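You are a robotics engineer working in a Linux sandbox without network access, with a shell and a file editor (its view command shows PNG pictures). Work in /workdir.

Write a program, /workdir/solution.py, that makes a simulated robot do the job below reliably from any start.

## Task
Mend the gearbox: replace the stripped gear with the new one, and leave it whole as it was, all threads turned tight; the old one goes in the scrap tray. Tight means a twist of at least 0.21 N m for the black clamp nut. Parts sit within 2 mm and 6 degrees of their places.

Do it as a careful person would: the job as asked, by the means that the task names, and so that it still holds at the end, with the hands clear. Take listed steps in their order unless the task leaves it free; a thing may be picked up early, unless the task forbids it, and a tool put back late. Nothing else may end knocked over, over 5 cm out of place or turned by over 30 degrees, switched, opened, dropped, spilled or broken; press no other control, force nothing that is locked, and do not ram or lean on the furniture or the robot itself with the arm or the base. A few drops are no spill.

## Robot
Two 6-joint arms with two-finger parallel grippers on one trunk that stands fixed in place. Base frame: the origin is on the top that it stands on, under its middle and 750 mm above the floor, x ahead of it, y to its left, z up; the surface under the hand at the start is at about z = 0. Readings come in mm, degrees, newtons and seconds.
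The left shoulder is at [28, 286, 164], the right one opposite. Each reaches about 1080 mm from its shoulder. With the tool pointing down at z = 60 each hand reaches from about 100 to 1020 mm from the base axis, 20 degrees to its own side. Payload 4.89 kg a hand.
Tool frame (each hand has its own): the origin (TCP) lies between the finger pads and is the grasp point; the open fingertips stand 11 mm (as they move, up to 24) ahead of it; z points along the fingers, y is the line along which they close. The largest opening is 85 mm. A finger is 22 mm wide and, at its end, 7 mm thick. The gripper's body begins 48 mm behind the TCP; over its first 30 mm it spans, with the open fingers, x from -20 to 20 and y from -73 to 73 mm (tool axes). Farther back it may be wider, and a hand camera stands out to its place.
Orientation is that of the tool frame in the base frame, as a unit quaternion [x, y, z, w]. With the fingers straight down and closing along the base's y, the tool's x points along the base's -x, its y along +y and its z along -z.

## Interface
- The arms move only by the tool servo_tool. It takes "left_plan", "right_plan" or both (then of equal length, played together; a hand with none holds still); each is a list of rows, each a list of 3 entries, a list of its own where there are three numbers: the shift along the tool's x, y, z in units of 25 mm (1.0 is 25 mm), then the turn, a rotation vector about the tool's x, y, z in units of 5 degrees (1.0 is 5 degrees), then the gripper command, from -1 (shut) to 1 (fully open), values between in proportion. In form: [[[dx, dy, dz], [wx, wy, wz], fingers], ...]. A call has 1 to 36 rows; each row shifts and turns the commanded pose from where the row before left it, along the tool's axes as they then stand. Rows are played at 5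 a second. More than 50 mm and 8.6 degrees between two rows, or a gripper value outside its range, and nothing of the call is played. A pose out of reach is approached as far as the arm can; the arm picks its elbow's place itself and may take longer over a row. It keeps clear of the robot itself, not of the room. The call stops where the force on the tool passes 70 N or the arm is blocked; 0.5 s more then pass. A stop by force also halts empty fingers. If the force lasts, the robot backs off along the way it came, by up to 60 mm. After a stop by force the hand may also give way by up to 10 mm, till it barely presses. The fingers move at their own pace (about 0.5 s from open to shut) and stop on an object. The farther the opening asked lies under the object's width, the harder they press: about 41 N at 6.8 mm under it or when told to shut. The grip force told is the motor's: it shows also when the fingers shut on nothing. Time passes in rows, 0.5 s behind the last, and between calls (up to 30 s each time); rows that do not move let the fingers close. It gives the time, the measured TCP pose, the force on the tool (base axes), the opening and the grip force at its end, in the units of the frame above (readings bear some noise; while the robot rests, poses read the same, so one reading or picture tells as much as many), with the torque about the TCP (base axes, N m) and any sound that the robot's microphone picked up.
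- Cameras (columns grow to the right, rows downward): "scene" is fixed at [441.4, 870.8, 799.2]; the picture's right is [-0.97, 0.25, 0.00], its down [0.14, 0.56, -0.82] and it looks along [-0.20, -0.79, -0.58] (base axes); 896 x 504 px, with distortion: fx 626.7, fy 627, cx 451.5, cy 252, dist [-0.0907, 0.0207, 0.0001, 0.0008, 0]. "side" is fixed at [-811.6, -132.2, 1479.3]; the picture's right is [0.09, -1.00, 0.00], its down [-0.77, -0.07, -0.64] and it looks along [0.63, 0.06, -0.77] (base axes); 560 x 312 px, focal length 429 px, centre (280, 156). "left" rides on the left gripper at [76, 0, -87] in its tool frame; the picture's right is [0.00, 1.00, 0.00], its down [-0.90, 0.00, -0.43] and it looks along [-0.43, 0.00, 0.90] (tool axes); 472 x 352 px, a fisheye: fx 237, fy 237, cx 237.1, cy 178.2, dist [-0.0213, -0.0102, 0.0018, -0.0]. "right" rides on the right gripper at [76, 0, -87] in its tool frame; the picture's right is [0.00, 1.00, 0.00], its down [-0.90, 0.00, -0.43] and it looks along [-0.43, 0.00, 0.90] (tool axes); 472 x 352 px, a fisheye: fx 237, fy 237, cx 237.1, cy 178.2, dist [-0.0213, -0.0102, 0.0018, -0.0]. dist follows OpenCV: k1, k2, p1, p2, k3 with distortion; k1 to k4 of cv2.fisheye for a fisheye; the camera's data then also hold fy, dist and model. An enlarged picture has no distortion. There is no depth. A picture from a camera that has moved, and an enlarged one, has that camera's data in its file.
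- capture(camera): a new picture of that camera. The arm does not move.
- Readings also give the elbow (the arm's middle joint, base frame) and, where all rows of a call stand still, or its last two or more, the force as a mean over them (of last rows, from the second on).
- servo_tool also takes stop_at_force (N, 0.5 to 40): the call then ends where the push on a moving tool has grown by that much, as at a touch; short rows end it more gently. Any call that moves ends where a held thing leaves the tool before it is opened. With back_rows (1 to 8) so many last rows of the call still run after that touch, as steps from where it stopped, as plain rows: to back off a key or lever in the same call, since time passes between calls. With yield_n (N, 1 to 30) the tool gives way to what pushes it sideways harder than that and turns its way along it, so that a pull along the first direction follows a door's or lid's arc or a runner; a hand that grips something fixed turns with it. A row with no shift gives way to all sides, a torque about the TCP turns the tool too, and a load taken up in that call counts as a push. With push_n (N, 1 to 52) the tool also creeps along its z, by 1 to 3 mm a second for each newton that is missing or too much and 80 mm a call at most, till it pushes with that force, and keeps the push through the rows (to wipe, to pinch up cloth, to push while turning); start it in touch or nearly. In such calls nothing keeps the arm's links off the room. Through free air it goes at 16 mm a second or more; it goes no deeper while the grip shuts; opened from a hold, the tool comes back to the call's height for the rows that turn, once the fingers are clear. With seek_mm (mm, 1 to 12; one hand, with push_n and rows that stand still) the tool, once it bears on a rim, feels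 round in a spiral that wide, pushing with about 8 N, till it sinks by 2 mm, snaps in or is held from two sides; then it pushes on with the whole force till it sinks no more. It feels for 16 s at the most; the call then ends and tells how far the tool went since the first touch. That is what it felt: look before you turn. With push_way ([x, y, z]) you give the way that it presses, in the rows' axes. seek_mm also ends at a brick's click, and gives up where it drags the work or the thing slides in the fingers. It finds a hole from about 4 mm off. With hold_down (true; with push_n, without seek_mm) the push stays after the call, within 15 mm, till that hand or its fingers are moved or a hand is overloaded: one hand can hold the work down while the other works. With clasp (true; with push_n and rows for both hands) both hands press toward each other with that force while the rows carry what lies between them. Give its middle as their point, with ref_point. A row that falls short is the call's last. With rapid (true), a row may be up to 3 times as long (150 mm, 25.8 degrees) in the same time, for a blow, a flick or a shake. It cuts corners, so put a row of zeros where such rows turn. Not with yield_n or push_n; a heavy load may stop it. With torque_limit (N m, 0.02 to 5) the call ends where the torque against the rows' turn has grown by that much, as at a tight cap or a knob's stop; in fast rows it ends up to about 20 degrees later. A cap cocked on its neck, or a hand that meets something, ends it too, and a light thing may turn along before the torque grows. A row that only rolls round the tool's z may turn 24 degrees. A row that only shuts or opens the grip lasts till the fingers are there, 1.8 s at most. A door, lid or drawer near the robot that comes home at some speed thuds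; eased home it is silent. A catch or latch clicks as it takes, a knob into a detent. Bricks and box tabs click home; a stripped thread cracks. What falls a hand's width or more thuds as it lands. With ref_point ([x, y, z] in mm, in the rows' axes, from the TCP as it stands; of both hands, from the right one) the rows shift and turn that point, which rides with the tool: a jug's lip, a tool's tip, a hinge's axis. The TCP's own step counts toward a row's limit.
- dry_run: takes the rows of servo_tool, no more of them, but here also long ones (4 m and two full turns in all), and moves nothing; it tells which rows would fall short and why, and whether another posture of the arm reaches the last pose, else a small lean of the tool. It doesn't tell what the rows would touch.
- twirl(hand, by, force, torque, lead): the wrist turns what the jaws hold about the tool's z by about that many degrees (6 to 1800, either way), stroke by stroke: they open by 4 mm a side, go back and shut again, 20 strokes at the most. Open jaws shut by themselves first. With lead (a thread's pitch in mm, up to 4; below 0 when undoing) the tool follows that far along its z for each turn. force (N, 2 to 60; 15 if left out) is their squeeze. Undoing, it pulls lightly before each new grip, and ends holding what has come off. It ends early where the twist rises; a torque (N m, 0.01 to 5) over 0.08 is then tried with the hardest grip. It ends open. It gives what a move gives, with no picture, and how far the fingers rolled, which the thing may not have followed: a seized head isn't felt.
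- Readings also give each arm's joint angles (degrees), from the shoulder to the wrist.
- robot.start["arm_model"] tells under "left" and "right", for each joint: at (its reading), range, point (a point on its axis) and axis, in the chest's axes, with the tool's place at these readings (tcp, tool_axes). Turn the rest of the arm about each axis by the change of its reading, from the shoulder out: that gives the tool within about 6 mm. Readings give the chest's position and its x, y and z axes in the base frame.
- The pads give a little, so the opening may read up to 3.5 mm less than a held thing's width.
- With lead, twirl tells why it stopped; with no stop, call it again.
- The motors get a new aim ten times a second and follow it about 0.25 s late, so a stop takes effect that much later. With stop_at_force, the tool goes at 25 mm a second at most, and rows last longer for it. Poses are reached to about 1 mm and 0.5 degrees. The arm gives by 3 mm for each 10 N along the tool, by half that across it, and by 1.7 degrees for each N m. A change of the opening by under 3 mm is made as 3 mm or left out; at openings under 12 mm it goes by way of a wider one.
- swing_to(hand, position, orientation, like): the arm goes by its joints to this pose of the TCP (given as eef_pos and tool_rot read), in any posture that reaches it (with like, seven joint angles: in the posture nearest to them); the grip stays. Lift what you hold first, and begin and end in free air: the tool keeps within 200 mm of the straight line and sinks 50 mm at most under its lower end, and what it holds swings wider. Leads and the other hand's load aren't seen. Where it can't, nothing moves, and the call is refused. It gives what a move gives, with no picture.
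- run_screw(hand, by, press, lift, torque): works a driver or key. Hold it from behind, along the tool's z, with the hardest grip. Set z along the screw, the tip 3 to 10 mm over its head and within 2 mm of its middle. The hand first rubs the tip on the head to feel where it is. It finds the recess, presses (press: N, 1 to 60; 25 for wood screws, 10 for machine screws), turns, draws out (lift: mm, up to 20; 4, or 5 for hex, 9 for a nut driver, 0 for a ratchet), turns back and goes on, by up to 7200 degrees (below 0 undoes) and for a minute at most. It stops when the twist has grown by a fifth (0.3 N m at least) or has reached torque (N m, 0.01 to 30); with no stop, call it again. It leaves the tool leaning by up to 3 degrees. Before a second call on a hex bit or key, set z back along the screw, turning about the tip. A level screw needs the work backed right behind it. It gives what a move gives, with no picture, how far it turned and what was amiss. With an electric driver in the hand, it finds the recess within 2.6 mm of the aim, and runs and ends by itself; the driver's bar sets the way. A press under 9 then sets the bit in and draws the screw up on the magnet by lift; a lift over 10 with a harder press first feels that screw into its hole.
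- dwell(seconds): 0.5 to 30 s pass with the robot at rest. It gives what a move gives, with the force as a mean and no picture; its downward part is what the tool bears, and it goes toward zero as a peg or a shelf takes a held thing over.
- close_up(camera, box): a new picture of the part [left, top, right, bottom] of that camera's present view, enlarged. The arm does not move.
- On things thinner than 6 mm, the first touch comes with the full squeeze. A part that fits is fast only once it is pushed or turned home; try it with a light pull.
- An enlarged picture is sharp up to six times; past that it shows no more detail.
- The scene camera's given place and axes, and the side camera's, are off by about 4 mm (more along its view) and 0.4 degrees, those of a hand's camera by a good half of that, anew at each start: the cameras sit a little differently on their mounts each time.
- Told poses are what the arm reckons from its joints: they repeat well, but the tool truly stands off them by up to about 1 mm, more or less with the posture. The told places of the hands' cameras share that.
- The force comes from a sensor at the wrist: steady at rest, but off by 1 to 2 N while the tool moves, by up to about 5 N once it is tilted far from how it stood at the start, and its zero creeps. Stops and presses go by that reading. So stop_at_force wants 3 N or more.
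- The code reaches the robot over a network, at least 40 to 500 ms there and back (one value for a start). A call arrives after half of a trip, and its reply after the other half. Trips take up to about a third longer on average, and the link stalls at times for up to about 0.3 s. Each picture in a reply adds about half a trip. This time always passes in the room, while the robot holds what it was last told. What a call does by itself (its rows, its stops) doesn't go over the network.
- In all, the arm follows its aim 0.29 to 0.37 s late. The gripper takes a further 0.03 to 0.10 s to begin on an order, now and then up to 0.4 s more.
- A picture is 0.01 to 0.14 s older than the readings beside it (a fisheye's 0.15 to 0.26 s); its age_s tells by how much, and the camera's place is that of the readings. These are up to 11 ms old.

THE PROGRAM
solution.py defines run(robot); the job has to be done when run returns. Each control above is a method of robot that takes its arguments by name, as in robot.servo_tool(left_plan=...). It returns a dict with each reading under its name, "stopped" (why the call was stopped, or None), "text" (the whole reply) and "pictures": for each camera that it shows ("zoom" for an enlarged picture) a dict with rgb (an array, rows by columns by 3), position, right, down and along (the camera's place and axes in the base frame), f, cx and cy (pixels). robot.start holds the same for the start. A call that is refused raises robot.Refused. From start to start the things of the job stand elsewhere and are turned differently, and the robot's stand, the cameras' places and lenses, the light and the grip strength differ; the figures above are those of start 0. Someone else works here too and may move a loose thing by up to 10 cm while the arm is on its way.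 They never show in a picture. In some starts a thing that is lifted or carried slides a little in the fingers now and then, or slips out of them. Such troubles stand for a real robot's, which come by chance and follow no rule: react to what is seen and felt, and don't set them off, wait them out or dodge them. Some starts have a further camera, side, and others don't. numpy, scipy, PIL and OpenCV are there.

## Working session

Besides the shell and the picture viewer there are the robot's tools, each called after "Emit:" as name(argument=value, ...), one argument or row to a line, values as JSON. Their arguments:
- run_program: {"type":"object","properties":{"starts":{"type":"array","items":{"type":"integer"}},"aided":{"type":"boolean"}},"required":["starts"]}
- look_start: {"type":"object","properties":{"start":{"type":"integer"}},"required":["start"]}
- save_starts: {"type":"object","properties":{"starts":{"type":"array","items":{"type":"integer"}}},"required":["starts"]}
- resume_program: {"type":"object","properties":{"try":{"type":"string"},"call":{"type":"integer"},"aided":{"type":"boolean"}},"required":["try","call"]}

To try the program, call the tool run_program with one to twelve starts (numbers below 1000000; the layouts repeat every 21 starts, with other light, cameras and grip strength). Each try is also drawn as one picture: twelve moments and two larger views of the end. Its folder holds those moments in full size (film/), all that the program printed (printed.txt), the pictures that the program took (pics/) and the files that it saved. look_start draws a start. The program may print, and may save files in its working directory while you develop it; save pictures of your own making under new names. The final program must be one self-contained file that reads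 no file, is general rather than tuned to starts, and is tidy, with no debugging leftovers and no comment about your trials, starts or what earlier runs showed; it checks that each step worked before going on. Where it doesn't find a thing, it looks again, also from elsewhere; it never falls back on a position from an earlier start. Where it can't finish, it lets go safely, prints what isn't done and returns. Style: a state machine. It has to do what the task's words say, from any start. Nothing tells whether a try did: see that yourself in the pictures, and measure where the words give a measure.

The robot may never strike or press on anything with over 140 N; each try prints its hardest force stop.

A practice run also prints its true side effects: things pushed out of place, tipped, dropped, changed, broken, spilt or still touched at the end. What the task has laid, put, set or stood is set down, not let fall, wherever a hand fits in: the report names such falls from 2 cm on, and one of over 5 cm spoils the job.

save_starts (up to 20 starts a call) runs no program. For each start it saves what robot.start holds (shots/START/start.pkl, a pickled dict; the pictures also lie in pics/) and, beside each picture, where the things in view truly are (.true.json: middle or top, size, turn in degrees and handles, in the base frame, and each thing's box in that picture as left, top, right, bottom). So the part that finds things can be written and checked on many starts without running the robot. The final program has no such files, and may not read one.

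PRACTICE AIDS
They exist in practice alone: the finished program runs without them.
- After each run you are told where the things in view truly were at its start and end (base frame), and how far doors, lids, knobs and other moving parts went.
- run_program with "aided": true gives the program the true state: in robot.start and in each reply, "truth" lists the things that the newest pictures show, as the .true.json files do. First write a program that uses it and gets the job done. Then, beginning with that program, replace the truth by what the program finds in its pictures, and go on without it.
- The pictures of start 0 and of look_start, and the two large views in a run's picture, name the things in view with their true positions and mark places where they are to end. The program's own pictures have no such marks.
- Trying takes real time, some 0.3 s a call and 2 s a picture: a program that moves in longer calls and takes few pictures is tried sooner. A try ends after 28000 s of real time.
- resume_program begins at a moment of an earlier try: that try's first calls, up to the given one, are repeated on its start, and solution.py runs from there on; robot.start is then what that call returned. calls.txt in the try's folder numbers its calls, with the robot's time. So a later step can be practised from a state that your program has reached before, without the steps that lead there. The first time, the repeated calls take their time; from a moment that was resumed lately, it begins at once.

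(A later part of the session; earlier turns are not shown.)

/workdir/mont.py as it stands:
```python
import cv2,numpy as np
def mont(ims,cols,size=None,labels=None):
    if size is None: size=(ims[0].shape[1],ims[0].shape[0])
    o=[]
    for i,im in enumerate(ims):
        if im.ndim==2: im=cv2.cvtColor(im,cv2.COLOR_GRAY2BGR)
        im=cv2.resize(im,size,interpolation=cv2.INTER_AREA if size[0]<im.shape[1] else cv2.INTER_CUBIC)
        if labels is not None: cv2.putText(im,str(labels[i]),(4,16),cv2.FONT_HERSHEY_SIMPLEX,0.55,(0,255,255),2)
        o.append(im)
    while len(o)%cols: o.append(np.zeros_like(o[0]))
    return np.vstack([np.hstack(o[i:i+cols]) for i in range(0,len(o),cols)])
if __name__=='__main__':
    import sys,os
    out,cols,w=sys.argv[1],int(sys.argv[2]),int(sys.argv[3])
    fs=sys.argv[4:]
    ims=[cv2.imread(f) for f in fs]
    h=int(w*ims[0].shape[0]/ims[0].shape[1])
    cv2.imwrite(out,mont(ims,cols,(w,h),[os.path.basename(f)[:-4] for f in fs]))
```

```bash
cd /workdir && cat src/i_job.py | head -330
```

```text
# ---------------------------------------------------------------------------------------------- the job

SNUG, TIGHT, TIGHT_ENOUGH = 0.12, 0.30, 0.25
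THREAD_LENGTH, MOST_TURNS = 5.8, 12
STEEPEST_LEAN, RELAY_COST = 45, 150.0
MOST_SETBACKS_IN_A_ROW, MOST_STEPS = 10, 400


class Mender:
    """The state machine. Each state is a method that checks its own result and returns the next state."""

    def __init__(self, robot):
        self.robot, self.hands = robot, [Hand(robot, "left"), Hand(robot, "right")]
        self.bench, self.room = Bench(), Room()
        self.planner = Planner(self.hands, self.room)
        self.eyes = Eyes(self.bench, self.room, self.planner)
        self.hand = self.hands[0]
        self.part = self.goal = self.grasp = self.target = self.taker = self.missing = None
        self.surveyed = self.tight = self.giving_up = False
        self.nut_height = 0.0
        self.setbacks = self.seating_tries = 0

    def run(self):
        state, steps_left = self.survey, MOST_STEPS
        while state and steps_left:
            try:
                state = state()
            except (Trouble, self.robot.Refused) as trouble:
                print(f"{state.__name__}: {trouble}")
                self.missing = getattr(trouble, "thing", self.missing)
                self.setbacks += 1
                state = self.recover
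            steps_left -= 1
            if self.setbacks >= MOST_SETBACKS_IN_A_ROW or steps_left < 15:
                self.giving_up, steps_left = True, min(steps_left, 15)
        self.leave_off()

    # ---- getting to know the table

    def survey(self):
        """Looks over the table from high above; after a setback from other places."""
        for hand in self.hands:
            hand.move(raised(hand.aim, max(420 - hand.aim[2, 3], 0)))
        aside = 35 * (self.setbacks % 5)
        for hand in sorted(self.hands, key=lambda hand: hand.side * hand.aim[1, 3]):
            for x, y, yaw in ((470, 200 + aside, 90), (300 + aside, 130, 0), (300 + aside, 350 + aside, 0)):
                tool = pointing_down([x, y * hand.side, 440], yaw * hand.side, 25)
                self.planner.make_way(hand, [tool])
                self.planner.travel(hand, tool)
                self.eyes.overlook(hand)
        return self.identify

    def identify(self):
        """Picks the things of the job out of the overviews and takes a closer look at them."""
        bench, eyes = self.bench, self.eyes
        scrap = red_tray(eyes.overviews, [300, 0], (380, 900))
        if scrap is None:
            raise Trouble("the scrap tray is not to be seen")
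        cases, trays = eyes.guesses(bench.case), eyes.guesses(bench.spares)[:3 + 2 * self.setbacks]
        bench.scrap.pose, bench.spares.pose = scrap, trays[0]
        bench.move_case(cases[0])
        self.planner.things = bench.standing
        self.room.update(bench.standing())
        for tray in trays:
            if eyes.find(bench.new, raised(tray, bench.TRAY_FLOOR), tries=2):
                bench.spares.pose, bench.new.place = tray, "table"
                break
        else:
            raise Trouble("the new gear is not to be seen")
        if not any(eyes.find(bench.case, guess) for guess in cases):
            raise Trouble("the gearbox is not to be seen")
        self.room.update(bench.standing())
        self.surveyed, self.setbacks = True, 0
        return self.choose

    def search(self):
        """Finds a thing again that was moved or has fallen."""
        thing, bench, eyes = self.missing, self.bench, self.eyes
        if not isinstance(thing, Part):
            found = eyes.find(thing, thing.pose)
        else:
            stood_upright = thing.place in ("table", "scrap") and self.setbacks < 3
            thing.place = "lost"
            aside = 170 * heading(100.0 * self.setbacks) * (self.setbacks > 4)
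            found = (stood_upright and eyes.find(thing, thing.pose, 2)) or eyes.seek(thing, thing.pose[:3, 3] + aside)
            if found:
                bench.sort_in(thing)
        if not found:
            raise Trouble(f"the {thing.name} is not to be seen")
        self.missing = None
        return self.carry if self.hand.load else self.choose

    # ---- deciding

    def choose(self):
        """Picks the next part to move and where it goes."""
        bench = self.bench
        astray = [part for part in bench.parts if part.place in ("lost", "askew")]
        if self.giving_up or not self.undone():
            return self.withdraw
        if astray:
            self.part, self.goal = astray[-1], "table"
            if self.part.place == "lost":
                self.missing = self.part
                return self.search
        elif bench.old.place == "scrap":
            self.part = next((part for part in bench.parts[2:] if part.place != "case"), bench.nut)
            self.goal = "case"
        else:
            self.part = bench.inside()[-1] if bench.old.place == "case" else bench.old
            self.goal = "scrap" if self.part is bench.old else "table"
        return self.approach

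    def undone(self):
        bench = self.bench
        return ([f"the {bench.old.name} is not in the scrap tray"] * (bench.old.place != "scrap")
                + [f"the {part.name} is not in its place" for part in bench.parts[2:] if part.place != "case"]
                + ["the clamp nut has not been tightened"] * (not self.tight))

    def targets(self):
        """The poses in which the part may end."""
        if self.goal == "case":
            return self.bench.seats(self.part)
        spots = [(0, 0)] + [(x, y) for x in (-20, 20) for y in (-12, 12)]
        return [self.bench.scrap.pose @ upright([x, y, self.bench.TRAY_FLOOR], yaw)
                for x, y in spots for yaw in range(0, 360, 60)]

    def stations(self, tool):
        """The poses that a hand passes to put a part down."""
        return [stood_off(tool, self.part.stand_off)] * (self.goal == "case") + [hovering(tool), tool]

    def delivery(self, hand, grasp):
        """The cost of bringing the part straight to its goal by this grasp."""
        part, planner = self.part, self.planner
        if self.goal == "table":
            return 0.0
        if self.goal == "case" and abs(grasp.lean) > part.most_lean:
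            return np.inf
        ends = np.array([self.stations(target @ grasp.tool) for target in self.targets()])
        costs = planner.costs(hand, ends, finger_balls(part.width + 14))
        return (costs + planner.effort(hand, part.pose @ grasp.tool, ends[:, -1])).min()

    def relay(self):
        """The cost of bringing the part to its goal by way of the table, and the hand that takes it on from there."""
        part = self.part
        yaws = part.grasp_yaws[::1 if part is self.bench.cover else 5]
        grasps = [part.grasp(yaw, lean) for yaw in yaws for lean in range(-STEEPEST_LEAN, STEEPEST_LEAN + 1, 15)]
        costs = [min(self.delivery(hand, grasp) for grasp in grasps) for hand in self.hands]
        return RELAY_COST * (1 + 2 * part.relays) + min(costs), self.hands[np.argmin(costs)]

    def drawbacks(self, grasps):
        """Rates grasps: the best come straight down, across the cover, and with room for the fingers."""
        part, clutter, costs = self.part, self.bench.clutter(self.part), []
        for grasp in grasps:
            tool = part.pose @ grasp.tool
            cramped = 0 if part.place == "case" else max(3 - finger_room(tool, grasp.width, clutter), 0)
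            lengthwise = abs(grasp.tool[0, 0]) if part is self.bench.cover else 0
            costs.append(1.5 * abs(grasp.lean) + 180 - tilt_of(tool) + 10 * lengthwise + 40 * cramped)
        return np.array(costs)

    def plan(self, hands):
        """Chooses the hand and its grasp. Where no hand reaches both ends, the part goes by way of the table."""
        part, planner = self.part, self.planner
        grasps = part.grasps(part.most_lean if part.place == "case" else STEEPEST_LEAN)
        if not grasps:
            raise Trouble(f"the {part.name} cannot be taken as it lies")
        tools = np.array([part.pose @ grasp.tool for grasp in grasps])
        drawbacks, relay, least = self.drawbacks(grasps), self.relay(), np.inf
        for hand in hands:
            costs = drawbacks + planner.costs(hand, [[tool, hovering(tool)] for tool in tools], finger_balls(50))
            costs += planner.effort(hand, hand.aim, tools) + 12 * (not hand.calibrated) + 4 * (hand.aim[2, 3] > 400)
            if self.goal == "table" and len(hands) > 1:
                places, place_costs = self.parking_places(part.pose)
                costs += (place_costs + self.access(hand, places)).min()
            for index in np.argsort(costs):
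                if costs[index] >= least:
                    break
                direct = self.delivery(hand, grasps[index])
                cost, taker = (direct, None) if direct < relay[0] else relay
                if costs[index] + cost < least:
                    least, self.hand, self.grasp, self.taker = costs[index] + cost, hand, grasps[index], taker
        if least == np.inf:
            raise Trouble(f"no hand reaches the {part.name}")
        return part.pose @ self.grasp.tool

    # ---- taking a part

    def approach(self):
        """Hovers over the part and measures it."""
        tool = self.plan(self.hands)
        self.hand.spread = WIDE_OPEN
        self.planner.make_way(self.hand, [hovering(tool), tool])
        self.planner.travel(self.hand, hovering(tool))
        if self.part.place != "askew":
            self.eyes.sight(self.hand, self.part)
        return self.take

    def take(self):
        """Comes down around the part and shuts the fingers on it."""
        hand, part, bench = self.hand, self.part, self.bench
        tool = self.plan([hand])
        if apart(tool, hand.aim) > 6 or length(turn_of(inverse(tool) @ hand.aim)) > 8:
            self.planner.make_way(hand, [hovering(tool), tool])
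            self.planner.travel(hand, hovering(tool))
        top = max(part.pose[2, 3] + part.size[2], {"case": 88, "askew": 100}.get(part.place, 0))
        way = unit(UP - tool[2, 1] * tool[:3, 1])
        clear = shift(*way * (top + 8 - part.pose[2, 3] - part.bite))
        hand.spread = self.grasp.width + 12
        hand.move(clear @ tool, 30)
        if part.place == "table":
            self.eyes.sight(hand, part)
            tool = part.pose @ self.grasp.tool
        hand.settle(clear @ tool, (0.6, 0.6, 1.0))
        blocked = hand.feel(tool, 6, 5) and length((hand.tool - tool)[:3, 3]) > 2
        if blocked or not hand.grip(part, self.grasp.width):
            self.planner.failed.append((hand, tool))
            if part.place == "askew" or self.setbacks > 1:
                part.place = "lost"
            raise Trouble(f"the fingers did not get hold of the {part.name}")
        self.seating_tries = 0
        if part is bench.nut and apart(part.pose, bench.seats(part)[0]) < 3:
            self.target, self.tight, self.nut_height = bench.seats(part)[0], False, part.pose[2, 3] - part.seat[2]
            return self.run_down if self.goal == "case" else self.unscrew
        return self.lift

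    def thread_holds(self):
        """Pulls lightly at the nut."""
        return self.hand.feel(raised(self.hand.aim, 3), 3, 1)

    def turn_nut(self, roll, **options):
        """Rolls the wrist to an angle while following the thread. Tells whether the twist stopped it."""
        start = self.hand.posture().roll[0]
        stopped = self.hand.roll(roll - start, (roll - start) / 360, **options)
        self.nut_height -= (self.hand.posture().roll[0] - start) / 360
        return stopped

    def regrip(self, roll):
        """Lets go of the nut and takes it again with the wrist at another angle. Gives the twist read in between."""
        hand, nut = self.hand, self.bench.nut
        height = nut.seat[2] + np.clip(self.nut_height, 0, THREAD_LENGTH) + nut.grasp(0).tool[2, 3]
        point = [*hand.tool[:2, 3], height]
        hand.set_fingers(nut.width + 8)
        hand.roll(roll - hand.posture().roll[0])
        hand.settle(pointing_down(point, yaw_of(hand.aim) + 180), (0.7, 0.7, 1.2))
        idle = hand.twist
        hand.set_fingers(SHUT)
        return idle

    def unscrew(self):
        low, high = self.planner.roll_range(self.hand, self.hand.aim)
        while self.nut_height < MOST_TURNS:
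            self.turn_nut(low)
            if not self.thread_holds():
                return self.lift
            self.regrip(high)
        raise Trouble("the nut does not come off")

    def lift(self):
        hand, part = self.hand, self.part
        if part.place == "table":
            hand.move(hovering(hand.aim), 25)
        elif not hand.draw_up(max(HOVER_HEIGHT, hand.aim[2, 3] + 20)):
            raise Trouble(f"the {part.name} is stuck")
        part.place = "hand"
        return self.carry

    def carry(self):
        """Decides what becomes of the held part."""
        if self.hand.hold[2, 2] > 0:
            return self.hand_over
        if self.taker or self.giving_up or self.seating_tries >= 3:
            self.goal = "table"
        return self.aim if self.goal == "case" else self.set_down

    def hand_over(self):
        """Passes a part that is held by its foot to the other hand, which takes it by its top."""
        giver, part, planner = self.hand, self.part, self.planner
        taker, back = planner.other(giver), shift(z=-HANDOVER_GAP)
        self.eyes.sight_load(giver)
        across = bearing(inverse(giver.hold)[:3, 1])
        yaws = sorted(part.grasp_yaws, key=lambda yaw: abs(wrap(yaw - across, 180)))[:2]
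        taker.spread = part.width + 12
        pose, grasp = planner.meeting(giver, [part.grasp(yaw) for yaw in yaws])
        planner.make_way(giver, [pose @ inverse(giver.hold)])
        planner.travel(giver, pose @ inverse(giver.hold))
        self.eyes.sight_load(giver)
        part.pose = giver.tool @ giver.hold
        tool = part.pose @ grasp.tool
        planner.travel(taker, tool @ back)
        blocked = taker.feel(tool, 5, 5) and length((taker.tool - tool)[:3, 3]) > 4
        if blocked or not taker.grip(part, grasp.width):
            taker.move(tool @ back, 15)
            raise Trouble(f"the {taker.name} hand did not get hold of the {part.name}")
        self.hand = taker
        giver.let_go()
        giver.move(giver.aim @ back, 15)
        return self.carry

    # ---- putting a part down

    def pick_target(self, targets, costs=0.0):
        """Of poses for the held part, the one that the hand gets to best."""
        hand = self.hand
        ends = np.array([self.stations(target @ inverse(hand.hold)) for target in targets])
        costs = costs + self.planner.costs(hand, ends, finger_balls(self.part.width + 14))
        costs += self.planner.effort(hand, hand.aim, ends[:, -1])
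        if costs.min() == np.inf:
            self.goal = "table"
            raise Trouble(f"the {hand.name} hand reaches no place for the {self.part.name}")
        self.planner.make_way(hand, ends[costs.argmin()])
        return targets[costs.argmin()]

    def parking_places(self, here, taker=None):
        """Poses for the part on bare table, well clear of all else, and their drawbacks."""
        part, spots = self.part, self.room.floor[::2, ::2].reshape(-1, 3)
        spots = spots[(self.room.bare_radius(spots) > 40) & (length(spots - here[:3, 3]) < 600) & (spots[:, 0] > 70)]
        yaws = yaw_of(here) + np.arange(0, 360, 30 if part is self.bench.cover else 90)
        poses = np.array([upright(spot, yaw) for spot in spots for yaw in yaws]).reshape(-1, 4, 4)
        footprint = riding(poses, np.vstack([part.balls(), [0, 0, 10, 38]]))
        room = np.min([self.room.bare_radius(footprint[..., :3])]
                      + [thing.level_distance(footprint[..., :3]) for thing in self.bench.standing()], 0)
        room = (room - footprint[..., 3]).min(1)
        costs = length(poses[:, :2, 3] - here[:2, 3]) / 35 + 0.4 * np.maximum(45 - room, 0) + 1e6 * (room < 10)
        if taker:
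            distance = length((poses[:, :3, 3] - shoulder_of(taker.side))[:, :2])
            costs += 1e6 * ((distance < 270) | (distance > 850))
        best = [index for index in np.argsort(costs)[:120 * len(yaws)] if costs[index] < 1e6]
        if not best:
            raise Trouble(f"there is no free place for the {part.name}")
        return poses[best], costs[best] + (self.access(taker, poses[best]) if taker else 0)
```

```bash
cd /workdir && cat src/i_job.py | tail -n +331; cat build.sh; cat debug.py; cat inject.py x7.py; cat drops.py
```

```text
    def access(self, hand, poses):
        """What it costs a hand to reach straight down to each of these poses."""
        tools = [[pointing_down(pose[:3, 3] + height * UP) for height in (35, HOVER_HEIGHT)] for pose in poses]
        return np.minimum(self.planner.costs(hand, tools, finger_balls(50)), RELAY_COST)

    def set_down(self):
        """Lowers the held part onto the table or into the scrap tray until it stands."""
        hand, part, bench = self.hand, self.part, self.bench
        if self.goal == "scrap":
            targets = self.targets()
            self.target = self.pick_target(targets, np.array([0.5 * apart(t, bench.scrap.pose) for t in targets]))
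        else:
            self.target = self.pick_target(*self.parking_places(hand.aim @ hand.hold, self.taker))
        self.planner.travel(hand, hovering(self.target @ inverse(hand.hold)))
        self.eyes.sight_load(hand)
        if self.goal == "scrap":
            self.eyes.sight_scrap_tray(hand, self.target)
        tool = self.target @ inverse(hand.hold)
        hand.move(raised(tool, 40), 25)
        touched = hand.feel(raised(tool, 10), 4, 5) or hand.feel(raised(tool, -9), 4)
        if not touched or self.height() > 7:
            self.planner.failed += [(hand, tool)] * 2
            raise Trouble(f"the {part.name} did not come to stand where it should")
        return self.release

    def release(self):
        """Lets go, draws back and sees that the part stands where it should."""
        hand, part = self.hand, self.part
        hand.let_go()
        part.pose, part.place, part.relays = self.target, self.goal, part.relays + bool(self.taker)
        hand.move(hovering(hand.aim), 30)
        hand.set_fingers(WIDE_OPEN)
        if not hand.calibrated:
            self.missing, self.setbacks = part, 0
            return self.search
        self.eyes.sight(hand, part)
        self.setbacks = 0
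        return self.choose

    # ---- building up

    def aim(self):
        """Measures the gearbox and the held part, and brings the part over its seat."""
        hand = self.hand
        target = self.pick_target(self.targets())
        self.planner.travel(hand, stood_off(target @ inverse(hand.hold), self.part.stand_off))
        self.eyes.sight_case(hand)
        self.eyes.sight_load(hand)
        self.target = min(self.targets(), key=lambda seat: abs(wrap(yaw_of(seat) - yaw_of(target))))
        hand.move(hovering(self.target @ inverse(hand.hold)), 30)
        return self.seat

    def height(self):
        """How far the held part is above its target."""
        return (self.hand.tool @ self.hand.hold)[2, 3] - self.target[2, 3]

    def sink(self):
        """Lowers the held part as far as it goes; where it catches on a shaft's edge, a firmer push follows."""
        hand = self.hand
        for _ in range(3):
            if not hand.feel(raised(hand.aim, -self.height() - 9), 5):
                raise Trouble(f"nothing was felt under the {self.part.name}")
            caught = self.height()
            if caught < 9:
                return
            hand.feel(raised(hand.aim, -5), 9, 1)
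            if self.height() > caught - 1:
                return

    def seat(self):
        """Lowers the part onto its shaft, feeling for the hole and turning teeth into mesh where need be."""
        hand, part, bench = self.hand, self.part, self.bench
        self.seating_tries += 1
        entry = {bench.new: 87, bench.output: 90, bench.cover: 98, bench.nut: 87}[part] - part.seat[2]
        above = raised(self.target @ inverse(hand.hold), entry + 5)
        hand.feel(above, 6, 5)
        hand.settle(above)
        self.sink()
        if part is bench.nut:
            return self.catch_thread
        if self.height() > 13:
            hand.press([hand.aim] * 3, 6, seek_mm=3)
            self.sink()
        for angle in (1, -2, 3, -4) if part is bench.cover else (4, -8, 12):
            if 4 < self.height() < 13:
                held = hand.aim @ hand.hold
                turns = np.linspace(0, angle, abs(angle) + 1)[1:]
                hand.press([held @ turn(z=by) @ inverse(hand.hold) for by in turns], 4)
        if 1.2 < self.height() <= 4:
            hand.press([hand.aim] * 2, 6)
        if self.height() > 4:
            raise Trouble(f"the {part.name} did not go home")
        return self.release

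    def catch_thread(self):
        hand, nut = self.hand, self.part
        if not self.thread_holds():
            hand.feel(raised(hand.aim, -8), 4)
            hand.press([hand.aim] * 3, 8, seek_mm=4)
            if not self.thread_holds():
                raise Trouble("the nut did not catch its thread")
        hand.follow([raised(hand.aim, -1)])
        nut.pose, nut.place, self.nut_height = self.target, "case", THREAD_LENGTH
        return self.run_down

    def run_down(self):
        """Screws the nut down stroke by stroke until it feels snug."""
        low, high = self.planner.roll_range(self.hand, self.hand.aim)
        while self.nut_height > THREAD_LENGTH - MOST_TURNS:
            if self.turn_nut(high, torque_limit=SNUG):
                return self.tighten
            self.regrip(low)
        raise Trouble("the nut does not run down")

    def tighten(self):
        """Turns on in small steps until the wrist reads a twist well over the one asked for."""
        hand, twists = self.hand, []
        low, high = self.planner.roll_range(hand, hand.aim)
        idle = self.regrip(max(min(hand.posture().roll[0], high - 70), low))
        while len(twists) < 17:
            hand.roll(4)
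            twists.append(hand.twist - idle)
            if (len(twists) > 1 and min(twists[-2:]) > TIGHT) or (len(twists) > 9 and np.median(twists[-5:]) > TIGHT_ENOUGH):
                self.tight = True
                return self.release
            if len(twists) > 5 and np.median(twists[-3:]) < 0.7 * SNUG:
                return self.run_down
        raise Trouble("the nut does not get tight")

    # ---- setbacks and ending

    def recover(self):
        """Gets the hand clear after a setback and takes up the work as the bench now stands."""
        hand = self.hand
        if self.setbacks > 1:
            self.planner.failed.append((hand, hand.aim))
        if hand.load and hand.load.place != "hand":
            hand.let_go()
        if not hand.draw_up(HOVER_HEIGHT) and hand.load:
            hand.load.pose, hand.load.place = hand.tool @ hand.hold, "lost"
            return self.recover
        if not hand.load:
            hand.set_fingers(WIDE_OPEN)
        if not self.giving_up and (self.missing or not self.surveyed):
            return self.search if self.surveyed else self.survey
        if hand.load:
            return self.carry
        return self.withdraw if self.setbacks % 2 == 0 else self.choose

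    def withdraw(self):
        """Takes the hands up and out of the way, for a fresh start or for good."""
        for hand in self.hands:
            if hand.aim[2, 3] < 400:
                rests = self.planner.rests(hand)
                rest = rests[self.planner.failures(hand, rests).argmin()]
                self.planner.make_way(hand, [rest])
                self.planner.travel(hand, rest)
        return self.choose if self.undone() and not self.giving_up else None

    def leave_off(self):
        """Puts down what a hand may still hold, and tells how the job stands."""
        for hand in self.hands:
            if hand.load:
                hand.feel(raised(hand.aim, -hand.aim[2, 3]), 4, 5)
                hand.let_go()
                hand.draw_up(HOVER_HEIGHT)
        print("Not done: " + "; ".join(self.undone()) + "." if self.undone() else "The gearbox is mended.")


def run(robot):
    Mender(robot).run()
#!/bin/bash
cd /workdir; if [ "$1" = final ]; then cat src/*.py > solution.py; else cat src/*.py debug.py > solution.py; fi; python3 -m py_compile solution.py && wc -l solution.py


# ======================= development wrapper
import builtins, pickle, time as _time, os as _os, traceback as _tb
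_T={'t':0.0,'n':0,'pic':0,'truth':{}, 'cpu':_time.process_time()}
def log(*a):
    with open('log.txt','a') as f: builtins.print('%d/%.0f'%(_T['n'],_T['t']),*a,file=f)
def print(*a):
    log('PRINT',*a); builtins.print(*a)
def _f(v,n=1): return '('+' '.join('%.*f'%(n,x) for x in v)+')'
def _ps(T): return '%s y%.1f t%.1f'%(_f(T[:3,3]),yaw_of(T),tilt_of(T))
class _Robot:
    def __init__(s,r): s._r=r; s.start=r.start; s.Refused=r.Refused
    def __getattr__(s,name):
        f=getattr(s._r,name)
        def g(**k):
            o=f(**k); _T['n']+=1; _T['t']=o.get('time') or _T['t']
            if name=='servo_tool':
                h='left' if 'left_plan' in k else 'right'
                log('   ',h[0],len(k[h+'_plan']),{a:b for a,b in k.items() if 'plan' not in a and a!='push_way'} or '',_f(o[h+'_eef_pos']),'q%.0f'%o[h+'_joint angles'][6],'F',_f(o[h+'_wrist_force']),'T%.2f'%o[h+'_wrist_torque'][2],'op',o[h+'_opening'],o[h+'_finger_force'],
                    *[l.replace("the force on the tool changed by as much as was asked; the commanded pose now lies on the row's line, as far along as the tool got",'touch')[:260] for l in o['text'].split('\n') if not l.startswith(('time','left_','right_','chest','right joints','left joints'))])
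            if name=='dry_run' and 'fall short' in o['text']: log('    DRY',o['text'][:200])
            if o.get('truth'): _T['truth']={t['name']:t for t in o['truth']}
            return o
        return g
_N={'gearbox':'gearbox case','pinion':'brass pinion','output gear':'orange output gear','cover':'clear gearbox cover','clamp nut':'black clamp nut'}
def _err(th,pose=None):
    t=_T['truth'].get(_N.get(th.name,th.name)); pose=th.pose if pose is None else pose
    if not t or pose is None: return ''
    return 'err %s y%.0f truetilt %s'%(_f(carried(pose,[th.middle,0,th.size[2]/2])-t['centre']),wrap(yaw_of(pose)-t['yaw'],th.period or 1e-3),t['tilt'])
def _wrap(cls,name,after=None,before=None):
    f=getattr(cls,name)
    def g(*a,**k):
        if before: before(*a,**k)
        r=f(*a,**k)
        if after: after(r,*a,**k)
        return r
    g.__name__=name; setattr(cls,name,g)
def _saveview(v,hand,*a):
    _T['pic']+=1; v.id=_T['pic']
    pickle.dump(dict(data=v.data,err=hand.mount_error,tool=v.tool,opening=v.opening,truth=_T['truth'],hand=hand.name,load=hand.load and hand.load.name,hold=hand.hold,
        things={t.name:(t.pose,getattr(t,'place',None)) for t in [_T['m'].bench.case,_T['m'].bench.scrap,_T['m'].bench.spares]+_T['m'].bench.parts},state=_T.get('state'),part=_T['m'].part and _T['m'].part.name),open('v%03d.pkl'%v.id,'wb'))
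_wrap(Hand,'look',_saveview); _wrap(Hand,'look_at',_saveview)
_locate=locate
def locate(view,outline,guess,*a,**k):
    r=_locate(view,outline,guess,*a,**k)
    if not _T.get('quiet'): log('      loc v%s n%d share %.2f'%(getattr(view,'id','?'),len(outline),r[0]),_ps(r[1]),'d',_f(r[1][:3,3]-guess[:3,3]),'%.1f'%wrap(yaw_of(r[1])-yaw_of(guess)))
    return r
_wrap(Eyes,'sight',lambda r,s,h,p,*a,**k:log('  sight',p.name,r,_ps(p.pose),_err(p)))
_wrap(Eyes,'sight_case',lambda r,s,h,*a,**k:log('  sight_case',r,_ps(s.bench.case.pose),_err(s.bench.case)))
_wrap(Eyes,'sight_load',lambda r,s,h:log('  sight_load',r,'hold',_f(h.hold[:3,3]),_ps(h.tool@h.hold),_err(h.load,h.tool@h.hold)))
_wrap(Eyes,'find',lambda r,s,t,*a,**k:log('  find',t.name,r,t.pose is not None and _ps(t.pose),_err(t)))
_wrap(Eyes,'calibrate',lambda r,s,h,t:log('  calibrate',h.name,r,_f(h.mount_error[:3,3],2),_f(turn_of(h.mount_error),2),_err(t)))
_wrap(Hand,'settle',lambda r,h,g,*a:log('    settle',_f(h.tool[:3,3]-g[:3,3],2),_f(turn_of(inverse(g)@h.tool),2)))
_wrap(Mender,'sink',lambda r,m:log('  sink height %.1f'%m.height()))
def _quiet(*a): _T['quiet']=True
def _sightings(r,s,p,*a): _T['quiet']=False; log('  sightings',p.name,'v%d'%_T['pic'],*['| %.2f %s %s'%(x,_ps(q),_err(p,q)) for x,q in r[:2]])
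_wrap(Eyes,'sightings',_sightings,_quiet)
_wrap(Bench,'sort_in',lambda r,b,p:log('  sort_in',p.name,p.place,_ps(p.pose),_err(p)))
_wrap(Mender,'plan',lambda r,m,h:log('  plan',m.hand.name,'lean',m.grasp.lean,'w',m.grasp.width,_ps(r),'taker',m.taker and m.taker.name))
def _enter(n):
    def f(s,*a):
        _T['state']=n; log('STATE',n,s.part and s.part.name,s.goal,s.hand and s.hand.name,'cpu%.0f'%(_time.process_time()-_T['cpu']))
    return f
for _n in STATES if 'STATES' in globals() else 'survey identify approach take unscrew lift hand_over set_down release aim seat catch_thread tighten run_down recover withdraw search'.split():
    if hasattr(Mender,_n): _wrap(Mender,_n,before=_enter(_n))
def run(robot):
    try:
        m=_T['m']=Mender(_Robot(robot)); m.run()
    except Exception: log(_tb.format_exc()); raise
    log('END')

# fault injection: open the fingers for a moment after a carried distance
_INJ={'at':None,'gone':0.0}
_follow=Hand.follow
def _follow2(h,track,**k):
    if not h.load or h.spread!=SHUT or _INJ['at'] is None or _T['state'] in('unscrew','tighten','run_down','take') or 'push_n' in k: return _follow(h,track,**k)
    d=_INJ['gone']+np.cumsum([length(b[:3,3]-a[:3,3]) for a,b in zip([h.aim,*track],track)])
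    if d[-1]<_INJ['at']:
        _INJ['gone']=d[-1]; return _follow(h,track,**k)
    i=int(np.argmax(d>=_INJ['at'])); _INJ['at']=None
    if i>30: _follow(h,track[:i-20],**k); track=track[i-20:]; i=20
    i=max(i-1,0); tr=(track+track[-1:]*3)[:i+3]; rows=h.rows(tr)
    for r in list(rows.values())[0][i:]: r[2]=(h.opening+7)/42.5-1
    o=h.robot.servo_tool(**rows,**k); h.read(o); h.aim=h.tool
    log('INJECTED DROP',h.load.name,_ps(tr[i+1]@h.hold))
    return _follow(h,[h.aim])
Hand.follow=_follow2

def _lift(m):
    if not hasattr(m,'rng'):
        m.rng=np.random.default_rng(int(m.robot.start['pictures']['left']['rgb'].sum())); m.nl=0
        k=int(m.rng.integers(4)); m.drops={k,4+int(m.rng.integers(4))}; log('DROPS',m.drops)
    _INJ['at']=m.rng.uniform(70,260) if m.nl in m.drops else None; _INJ['gone']=0; m.nl+=1
_wrap(Mender,'lift',before=_lift)
from dev import *
import re
NM={'output gear':'orange output gear','cover':'clear gearbox cover','clamp nut':'black clamp nut'}
def sets(pat='runs/02[25-9]*'):
    out=[]
    for d in sorted(glob.glob(pat)):
        if not os.path.exists(d+'/log.txt'): continue
        for l in open(d+'/log.txt'):
            m=re.search(r'sightings (.*?) v(\d+) ',l)
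            if not m: continue
            k=int(m.group(2)); fs=[d+'/v%03d.pkl'%i for i in (k-2,k-1,k)]; vs=[loadv(f) for f in fs]; name=m.group(1)
            t=[v.truth[NM.get(name,name)] for v in vs if NM.get(name,name) in v.truth]
            rs=[v.pose[:3,:3]@unit(np.array([v.rgb.shape[1]/2-v.data['cx'],v.rgb.shape[0]/2-v.data['cy'],v.data['f']])) for v in vs]; M=[np.eye(3)-np.outer(r,r) for r in rs]; c=np.linalg.solve(sum(M),sum(m@v.eye for m,v in zip(M,vs)))
            field=vs[0].rgb.shape[0]/vs[0].scale(c)/2
            if t: out.append(dict(id=d[5:8]+'_'+d[14:]+':%d'%k,fs=fs,name=name,t=t[-1],c=c,wide=field>120,field=field))
    return out
def bench_of(v):
    b=Bench()
    for t in [b.case,b.scrap,b.spares]+b.parts:
        t.pose,pl=v.d['things'][t.name]
        if pl: t.place=pl
    b.shafts.pose=b.case.pose
    return b
def perr(part,pose,t): return length(carried(pose,[part.middle,0,part.size[2]/2])-t['centre'])
if __name__=='__main__':
    S=sets(); pickle.dump(S,open('drops.pkl','wb'))
    for s in S[:0]: print(s['id'],s['name'][:6],'W' if s['wide'] else 'c',round(s['field']),'off%.0f'%length(s['c']-s['t']['centre']),s['t']['centre'][2],s['t']['tilt'],end=' | ')
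    print(S[-1]['t'])
```

```bash
cd /workdir && cp -r src src_v4 && ./build.sh final; cat dev.py; cat sv3.py
```

```text
1943 solution.py
import glob,pickle,sys,os,time
for _f in sorted(glob.glob('/workdir/src/*.py')): exec(compile(open(_f).read(),_f,'exec'))
from mont import mont
np.set_printoptions(suppress=True,linewidth=200,precision=2)
def load(f,err=np.eye(4),h=None):
    P=pickle.load(open(f,'rb')); st=P['state']
    h=h or min(('left','right'),key=lambda h:np.linalg.norm(np.array(st[h+'_eef_pos'])-P['position']))
    T=shift(*st[h+'_eef_pos']); T[:3,:3]=Rotation.from_quat(st[h+'_tool_rot']).as_matrix()
    v=View(P,err,T,st[h+'_opening']); v.hand=h; v.truth={t['name']:t for t in P.get('truth') or []}; return v
def draw(v,items,k=2,crop=None):
    im=cv2.resize(np.ascontiguousarray((255*(v.rgb[...,::-1]/255.)**0.7).astype(np.uint8)),None,fx=k,fy=k,interpolation=cv2.INTER_CUBIC)
    for o,pose in items:
        o=placed(pose,o); X=o[facing(v.eye,o),0]; s=v.sees(X)
        for u,ok in zip(v.project(X),s):
            if np.abs(u).max()<3000: cv2.circle(im,tuple((((u+.5)*k-.5)*16).astype(int).tolist()),14,(0,255,0) if ok else (0,0,255),-1,cv2.LINE_AA,4)
    return im
def ps(T): return '(%.2f %.2f %.2f) yaw %.2f tilt %.2f'%(*T[:3,3],yaw_of(T),tilt_of(T))
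def loadv(f):
    d=pickle.load(open(f,'rb')); v=View(d['data'],d['err'],d['tool'],d['opening']); v.d=d; v.truth=d['truth']; return v
BALLS=['foot']*3+['sh']*1+['up']*11+['el']*2+['fore']*10+['w1']*4+['w2']*4+['w3']*4+['body']*3+['cam']*2+['kn']*5+['f']*8+['load']*99
def why(pl,hand,goal,most=24):
    print('from',ps(hand.aim),hand.posture().roll,'to',ps(goal),hand.posture(goal).roll)
    other=pl.other(hand).body()
    for track in itertools.islice(pl.ways(hand,goal),most):
        fine=np.array([hand.aim]+[pose for a, b in zip([hand.aim, *track], track) for pose in between(a, b, 16)])
        firm,loose,balls=pl.margins(hand,fine,hand.tips()); P=Posture(hand.side,fine)
        sh=np.minimum(12, loose[[0, -1]].min(0) - 3) - loose; i,j=np.unravel_index(sh.argmax(),sh.shape)
        print(len(track),'z%d'%fine[:,2,3].max(),'firm %.0f (%.0f %.0f) slack %.0f mast %.0f other %.0f short %.0f'%(firm.min(),firm[0],firm[-1],P.slack.min(),gap(balls,MAST).min(),gap(balls,other).min(),sh.max()),BALLS[j+15],balls[i,j+15,:3].round())
from dev import *
ims=[];lab=[]
for a in sys.argv[2:]:
    r,ks=a.split(':')
    for k in ks.split(','):
        v=loadv('runs/%s/v%03d.pkl'%(r.replace('_','_start'),int(k))); ims.append(cv2.resize(draw(v,[],1),(400,400))); lab.append(r[4:]+':'+k)
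cv2.imwrite('v/a.jpg',mont(ims,int(sys.argv[1]),None,lab))
```

Emit:
run_program(
  starts=[210,213,217,218,220,226,228,230],
)

```text
start 210: the program ran to its end; ended at 728 s after 450 calls; force stops 0; side effects: none; picture: runs/026_start210/film.png
truly, at the start (base frame, mm): gearbox case middle [142.0, -8.0, 45.0], turned -72.0 degrees; brass pinion middle [125.0, 45.0, 59.0], turned -72.0 degrees; new gear middle [237.0, 250.0, 14.0], turned -83.0 degrees; orange output gear middle [152.0, -38.0, 82.0], turned -72.0 degrees; clear gearbox cover middle [142.0, -8.0, 84.0], turned -72.0 degrees; black clamp nut middle [137.0, 7.0, 93.0], turned -72.0 degrees; stripped gear middle [137.0, 7.0, 64.0], turned -72.0 degrees; gears scrap top [212.0, -373.0, 4.0], turned -73.0 degrees; gearbox leaflet middle [468.0, -89.0, 133.0], turned -99.0 degrees
truly, at the end (base frame, mm): gearbox case middle [141.0, -9.0, 45.0], turned -71.0 degrees; brass pinion middle [123.0, 44.0, 59.0], turned -71.0 degrees; new gear middle [136.0, 6.0, 64.0], turned -71.0 degrees; orange output gear middle [151.0, -40.0, 82.0], turned -71.0 degrees; clear gearbox cover middle [141.0, -9.0, 84.0], turned -70.0 degrees; black clamp nut middle [136.0, 6.0, 93.0], turned -84.0 degrees; stripped gear middle [213.0, -378.0, 14.0], turned 47.0 degrees; gears scrap top [212.0, -373.0, 4.0], turned -73.0 degrees
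The gearbox is mended.

start 213: the program ran to its end; ended at 627 s after 355 calls; force stops 0; side effects: none; picture: runs/026_start213/film.png
truly, at the start (base frame, mm): gearbox case middle [153.0, -75.0, 45.0], turned -86.0 degrees; brass pinion middle [149.0, -19.0, 59.0], turned -86.0 degrees; new gear middle [205.0, 223.0, 14.0], turned -124.0 degrees; orange output gear middle [156.0, -107.0, 82.0], turned -86.0 degrees; clear gearbox cover middle [153.0, -75.0, 84.0], turned -86.0 degrees; black clamp nut middle [152.0, -59.0, 93.0], turned -86.0 degrees; stripped gear middle [152.0, -59.0, 64.0], turned -86.0 degrees; gears scrap top [198.0, -375.0, 4.0], turned -96.0 degrees; gearbox leaflet middle [468.0, -100.0, 133.0], turned -77.0 degrees; green plug middle [376.0, -646.0, 11.0], turned -180.0 degrees; green plug middle [332.0, -646.0, 11.0], turned 180.0 degrees; red plug middle [294.0, -648.0, 10.0], turned -180.0 degrees; red plug middle [250.0, -648.0, 10.0], turned -180.0 degrees; scrap tray middle [198.0, -375.0, 26.0], turned -96.0 degrees; green lead middle [354.0, -748.0, 7.0]; blue plug middle [212.0, -648.0, 9.0], turned -180.0 degrees
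truly, at the end (base frame, mm): gearbox case middle [152.0, -72.0, 45.0], turned -85.0 degrees; brass pinion middle [147.0, -17.0, 59.0], turned -85.0 degrees; new gear middle [150.0, -56.0, 64.0], turned -85.0 degrees; orange output gear middle [154.0, -104.0, 82.0], turned -85.0 degrees; clear gearbox cover middle [152.0, -72.0, 84.0], turned -85.0 degrees; black clamp nut middle [151.0, -56.0, 93.0], turned -90.0 degrees; stripped gear middle [188.0, -369.0, 14.0], turned -96.0 degrees; gears scrap top [198.0, -375.0, 4.0], turned -96.0 degrees
The gearbox is mended.

start 217: the program ran to its end; ended at 675 s after 333 calls; force stops 0; side effects: none; picture: runs/026_start217/film.png
truly, at the start (base frame, mm): gearbox case middle [188.0, -148.0, 45.0], turned -47.0 degrees; brass pinion middle [149.0, -107.0, 59.0], turned -47.0 degrees; new gear middle [216.0, 191.0, 14.0], turned -106.0 degrees; orange output gear middle [210.0, -171.0, 82.0], turned -47.0 degrees; clear gearbox cover middle [188.0, -148.0, 84.0], turned -47.0 degrees; black clamp nut middle [177.0, -136.0, 93.0], turned -47.0 degrees; stripped gear middle [177.0, -136.0, 64.0], turned -47.0 degrees; gears scrap top [211.0, -351.0, 4.0], turned -78.0 degrees; gearbox leaflet middle [470.0, -79.0, 133.0], turned -104.0 degrees; green plug middle [376.0, -596.0, 11.0], turned -180.0 degrees; green plug middle [332.0, -596.0, 11.0], turned 180.0 degrees; red plug middle [294.0, -598.0, 10.0], turned -180.0 degrees; red plug middle [250.0, -598.0, 10.0], turned -180.0 degrees; blue plug middle [212.0, -598.0, 9.0], turned -180.0 degrees; green lead middle [354.0, -698.0, 7.0]; scrap tray middle [211.0, -351.0, 26.0], turned -78.0 degrees
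truly, at the end (base frame, mm): gearbox case middle [187.0, -147.0, 45.0], turned -47.0 degrees; brass pinion middle [149.0, -106.0, 59.0], turned -47.0 degrees; new gear middle [176.0, -135.0, 64.0], turned -136.0 degrees; orange output gear middle [209.0, -170.0, 82.0], turned -137.0 degrees; clear gearbox cover middle [188.0, -146.0, 84.0], turned -47.0 degrees; black clamp nut middle [176.0, -135.0, 93.0], turned -176.0 degrees; stripped gear middle [215.0, -333.0, 14.0], turned -19.0 degrees; gears scrap top [211.0, -351.0, 4.0], turned -78.0 degrees
The gearbox is mended.

start 218: the program ran to its end; ended at 734 s after 346 calls; force stops 0; side effects: none; picture: runs/026_start218/film.png
truly, at the start (base frame, mm): gearbox case middle [207.0, -180.0, 45.0], turned -90.0 degrees; brass pinion middle [207.0, -124.0, 59.0], turned -90.0 degrees; new gear middle [209.0, 219.0, 14.0], turned -102.0 degrees; orange output gear middle [207.0, -212.0, 82.0], turned -90.0 degrees; clear gearbox cover middle [207.0, -180.0, 84.0], turned -90.0 degrees; black clamp nut middle [207.0, -164.0, 93.0], turned -90.0 degrees; stripped gear middle [207.0, -164.0, 64.0], turned -90.0 degrees; gears scrap top [246.0, -381.0, 4.0], turned -60.0 degrees; gearbox leaflet middle [472.0, -130.0, 133.0], turned -93.0 degrees; green plug middle [376.0, -646.0, 11.0], turned -180.0 degrees; green plug middle [332.0, -646.0, 11.0], turned 180.0 degrees; red plug middle [294.0, -648.0, 10.0], turned -180.0 degrees; scrap tray middle [246.0, -381.0, 26.0], turned -60.0 degrees; red plug middle [250.0, -648.0, 10.0], turned -180.0 degrees; blue plug middle [212.0, -648.0, 9.0], turned -180.0 degrees; blue plug middle [168.0, -648.0, 9.0], turned 180.0 degrees
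truly, at the end (base frame, mm): gearbox case middle [207.0, -179.0, 45.0], turned -90.0 degrees; brass pinion middle [206.0, -123.0, 59.0], turned -90.0 degrees; new gear middle [207.0, -163.0, 64.0], turned -180.0 degrees; orange output gear middle [207.0, -211.0, 82.0], turned 1.0 degrees; clear gearbox cover middle [207.0, -180.0, 84.0], turned -90.0 degrees; black clamp nut middle [207.0, -163.0, 93.0], turned -39.0 degrees; stripped gear middle [248.0, -361.0, 14.0], turned -62.0 degrees; gears scrap top [246.0, -381.0, 4.0], turned -60.0 degrees
The gearbox is mended.

start 220: the program ran to its end; ended at 712 s after 418 calls; force stops 0; side effects: none; picture: runs/026_start220/film.png
truly, at the start (base frame, mm): gearbox case middle [208.0, -298.0, 45.0], turned -54.0 degrees; brass pinion middle [174.0, -253.0, 59.0], turned -54.0 degrees; new gear middle [233.0, -20.0, 14.0], turned -93.0 degrees; orange output gear middle [227.0, -324.0, 82.0], turned -54.0 degrees; clear gearbox cover middle [208.0, -298.0, 84.0], turned -54.0 degrees; black clamp nut middle [198.0, -286.0, 93.0], turned -54.0 degrees; stripped gear middle [198.0, -286.0, 64.0], turned -54.0 degrees; gears scrap top [198.0, -607.0, 4.0], turned -110.0 degrees; gearbox leaflet middle [482.0, -312.0, 133.0], turned -72.0 degrees; spares tray middle [237.0, -21.0, 21.0], turned -93.0 degrees
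truly, at the end (base frame, mm): gearbox case middle [206.0, -297.0, 45.0], turned -54.0 degrees; brass pinion middle [173.0, -251.0, 59.0], turned -54.0 degrees; new gear middle [197.0, -284.0, 64.0], turned -144.0 degrees; orange output gear middle [225.0, -322.0, 82.0], turned 36.0 degrees; clear gearbox cover middle [207.0, -296.0, 84.0], turned -54.0 degrees; black clamp nut middle [197.0, -284.0, 93.0], turned -122.0 degrees; stripped gear middle [199.0, -601.0, 14.0], turned -170.0 degrees; gears scrap top [198.0, -607.0, 4.0], turned -110.0 degrees
take: the new gear is not where it was expected
The gearbox is mended.

start 226: the program ran to its end; ended at 670 s after 316 calls; force stops 0; side effects: none; picture: runs/026_start226/film.png
truly, at the start (base frame, mm): gearbox case middle [198.0, 55.0, 45.0], turned -69.0 degrees; brass pinion middle [178.0, 107.0, 59.0], turned -69.0 degrees; new gear middle [215.0, 321.0, 14.0], turned -68.0 degrees; orange output gear middle [210.0, 25.0, 82.0], turned -69.0 degrees; clear gearbox cover middle [198.0, 55.0, 84.0], turned -69.0 degrees; black clamp nut middle [192.0, 70.0, 93.0], turned -69.0 degrees; stripped gear middle [192.0, 70.0, 64.0], turned -69.0 degrees; gears scrap top [226.0, -281.0, 4.0], turned -96.0 degrees; gearbox leaflet middle [469.0, -62.0, 133.0], turned -78.0 degrees
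truly, at the end (base frame, mm): gearbox case middle [198.0, 54.0, 45.0], turned -69.0 degrees; brass pinion middle [178.0, 106.0, 59.0], turned -69.0 degrees; new gear middle [192.0, 69.0, 64.0], turned -69.0 degrees; orange output gear middle [209.0, 24.0, 82.0], turned -69.0 degrees; clear gearbox cover middle [198.0, 54.0, 84.0], turned -69.0 degrees; black clamp nut middle [192.0, 69.0, 93.0], turned -121.0 degrees; stripped gear middle [226.0, -281.0, 14.0], turned -36.0 degrees; gears scrap top [226.0, -281.0, 4.0], turned -96.0 degrees
The gearbox is mended.

start 228: the program ran to its end; ended at 664 s after 351 calls; force stops 0; side effects: none; picture: runs/026_start228/film.png
truly, at the start (base frame, mm): gearbox case middle [174.0, 8.0, 45.0], turned -84.0 degrees; brass pinion middle [169.0, 64.0, 59.0], turned -84.0 degrees; new gear middle [237.0, 217.0, 14.0], turned -66.0 degrees; orange output gear middle [177.0, -24.0, 82.0], turned -84.0 degrees; clear gearbox cover middle [174.0, 8.0, 84.0], turned -84.0 degrees; black clamp nut middle [173.0, 24.0, 93.0], turned -84.0 degrees; stripped gear middle [173.0, 24.0, 64.0], turned -84.0 degrees; gearbox leaflet middle [482.0, 61.0, 133.0], turned -79.0 degrees; spares tray middle [240.0, 219.0, 21.0], turned -66.0 degrees
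truly, at the end (base frame, mm): gearbox case middle [171.0, 5.0, 45.0], turned -86.0 degrees; brass pinion middle [167.0, 61.0, 59.0], turned -99.0 degrees; new gear middle [170.0, 21.0, 64.0], turned -79.0 degrees; orange output gear middle [342.0, 39.0, 17.0], turned -71.0 degrees; clear gearbox cover middle [443.0, -278.0, 8.0], turned -175.0 degrees; black clamp nut middle [311.0, -101.0, 13.0], turned -78.0 degrees; stripped gear middle [231.0, -300.0, 14.0], turned -145.0 degrees; gears scrap top [235.0, -298.0, 4.0], turned -84.0 degrees
seat: the output gear did not go home
seat: the output gear did not go home
seat: the output gear did not go home
set_down: the output gear did not come to stand where it should
set_down: the output gear did not come to stand where it should
set_down: the output gear did not come to stand where it should
set_down: the output gear did not come to stand where it should
set_down: the output gear did not come to stand where it should
set_down: the output gear slipped out of the fingers
search: the output gear is not to be seen
Not done: the output gear is not in its place; the cover is not in its place; the clamp nut is not in its place; the clamp nut has not been tightened.

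start 230: the program ran to its end; ended at 695 s after 333 calls; force stops 0; side effects: none; picture: runs/026_start230/film.png
truly, at the start (base frame, mm): gearbox case middle [251.0, 20.0, 45.0], turned -98.0 degrees; brass pinion middle [258.0, 76.0, 59.0], turned -98.0 degrees; new gear middle [214.0, 240.0, 14.0], turned -70.0 degrees; orange output gear middle [246.0, -11.0, 82.0], turned -98.0 degrees; clear gearbox cover middle [251.0, 20.0, 84.0], turned -98.0 degrees; black clamp nut middle [253.0, 36.0, 93.0], turned -98.0 degrees; stripped gear middle [253.0, 36.0, 64.0], turned -98.0 degrees; gears scrap top [208.0, -291.0, 4.0], turned -73.0 degrees; gearbox leaflet middle [437.0, 66.0, 133.0], turned -87.0 degrees; spares tray middle [218.0, 242.0, 21.0], turned -70.0 degrees
truly, at the end (base frame, mm): gearbox case middle [249.0, 20.0, 45.0], turned -98.0 degrees; brass pinion middle [257.0, 75.0, 59.0], turned -98.0 degrees; new gear middle [252.0, 36.0, 64.0], turned -98.0 degrees; orange output gear middle [245.0, -12.0, 82.0], turned -99.0 degrees; clear gearbox cover middle [249.0, 20.0, 84.0], turned -98.0 degrees; black clamp nut middle [252.0, 35.0, 93.0], turned -151.0 degrees; stripped gear middle [208.0, -297.0, 14.0], turned 167.0 degrees; gears scrap top [208.0, -291.0, 4.0], turned -73.0 degrees
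The gearbox is mended.
```

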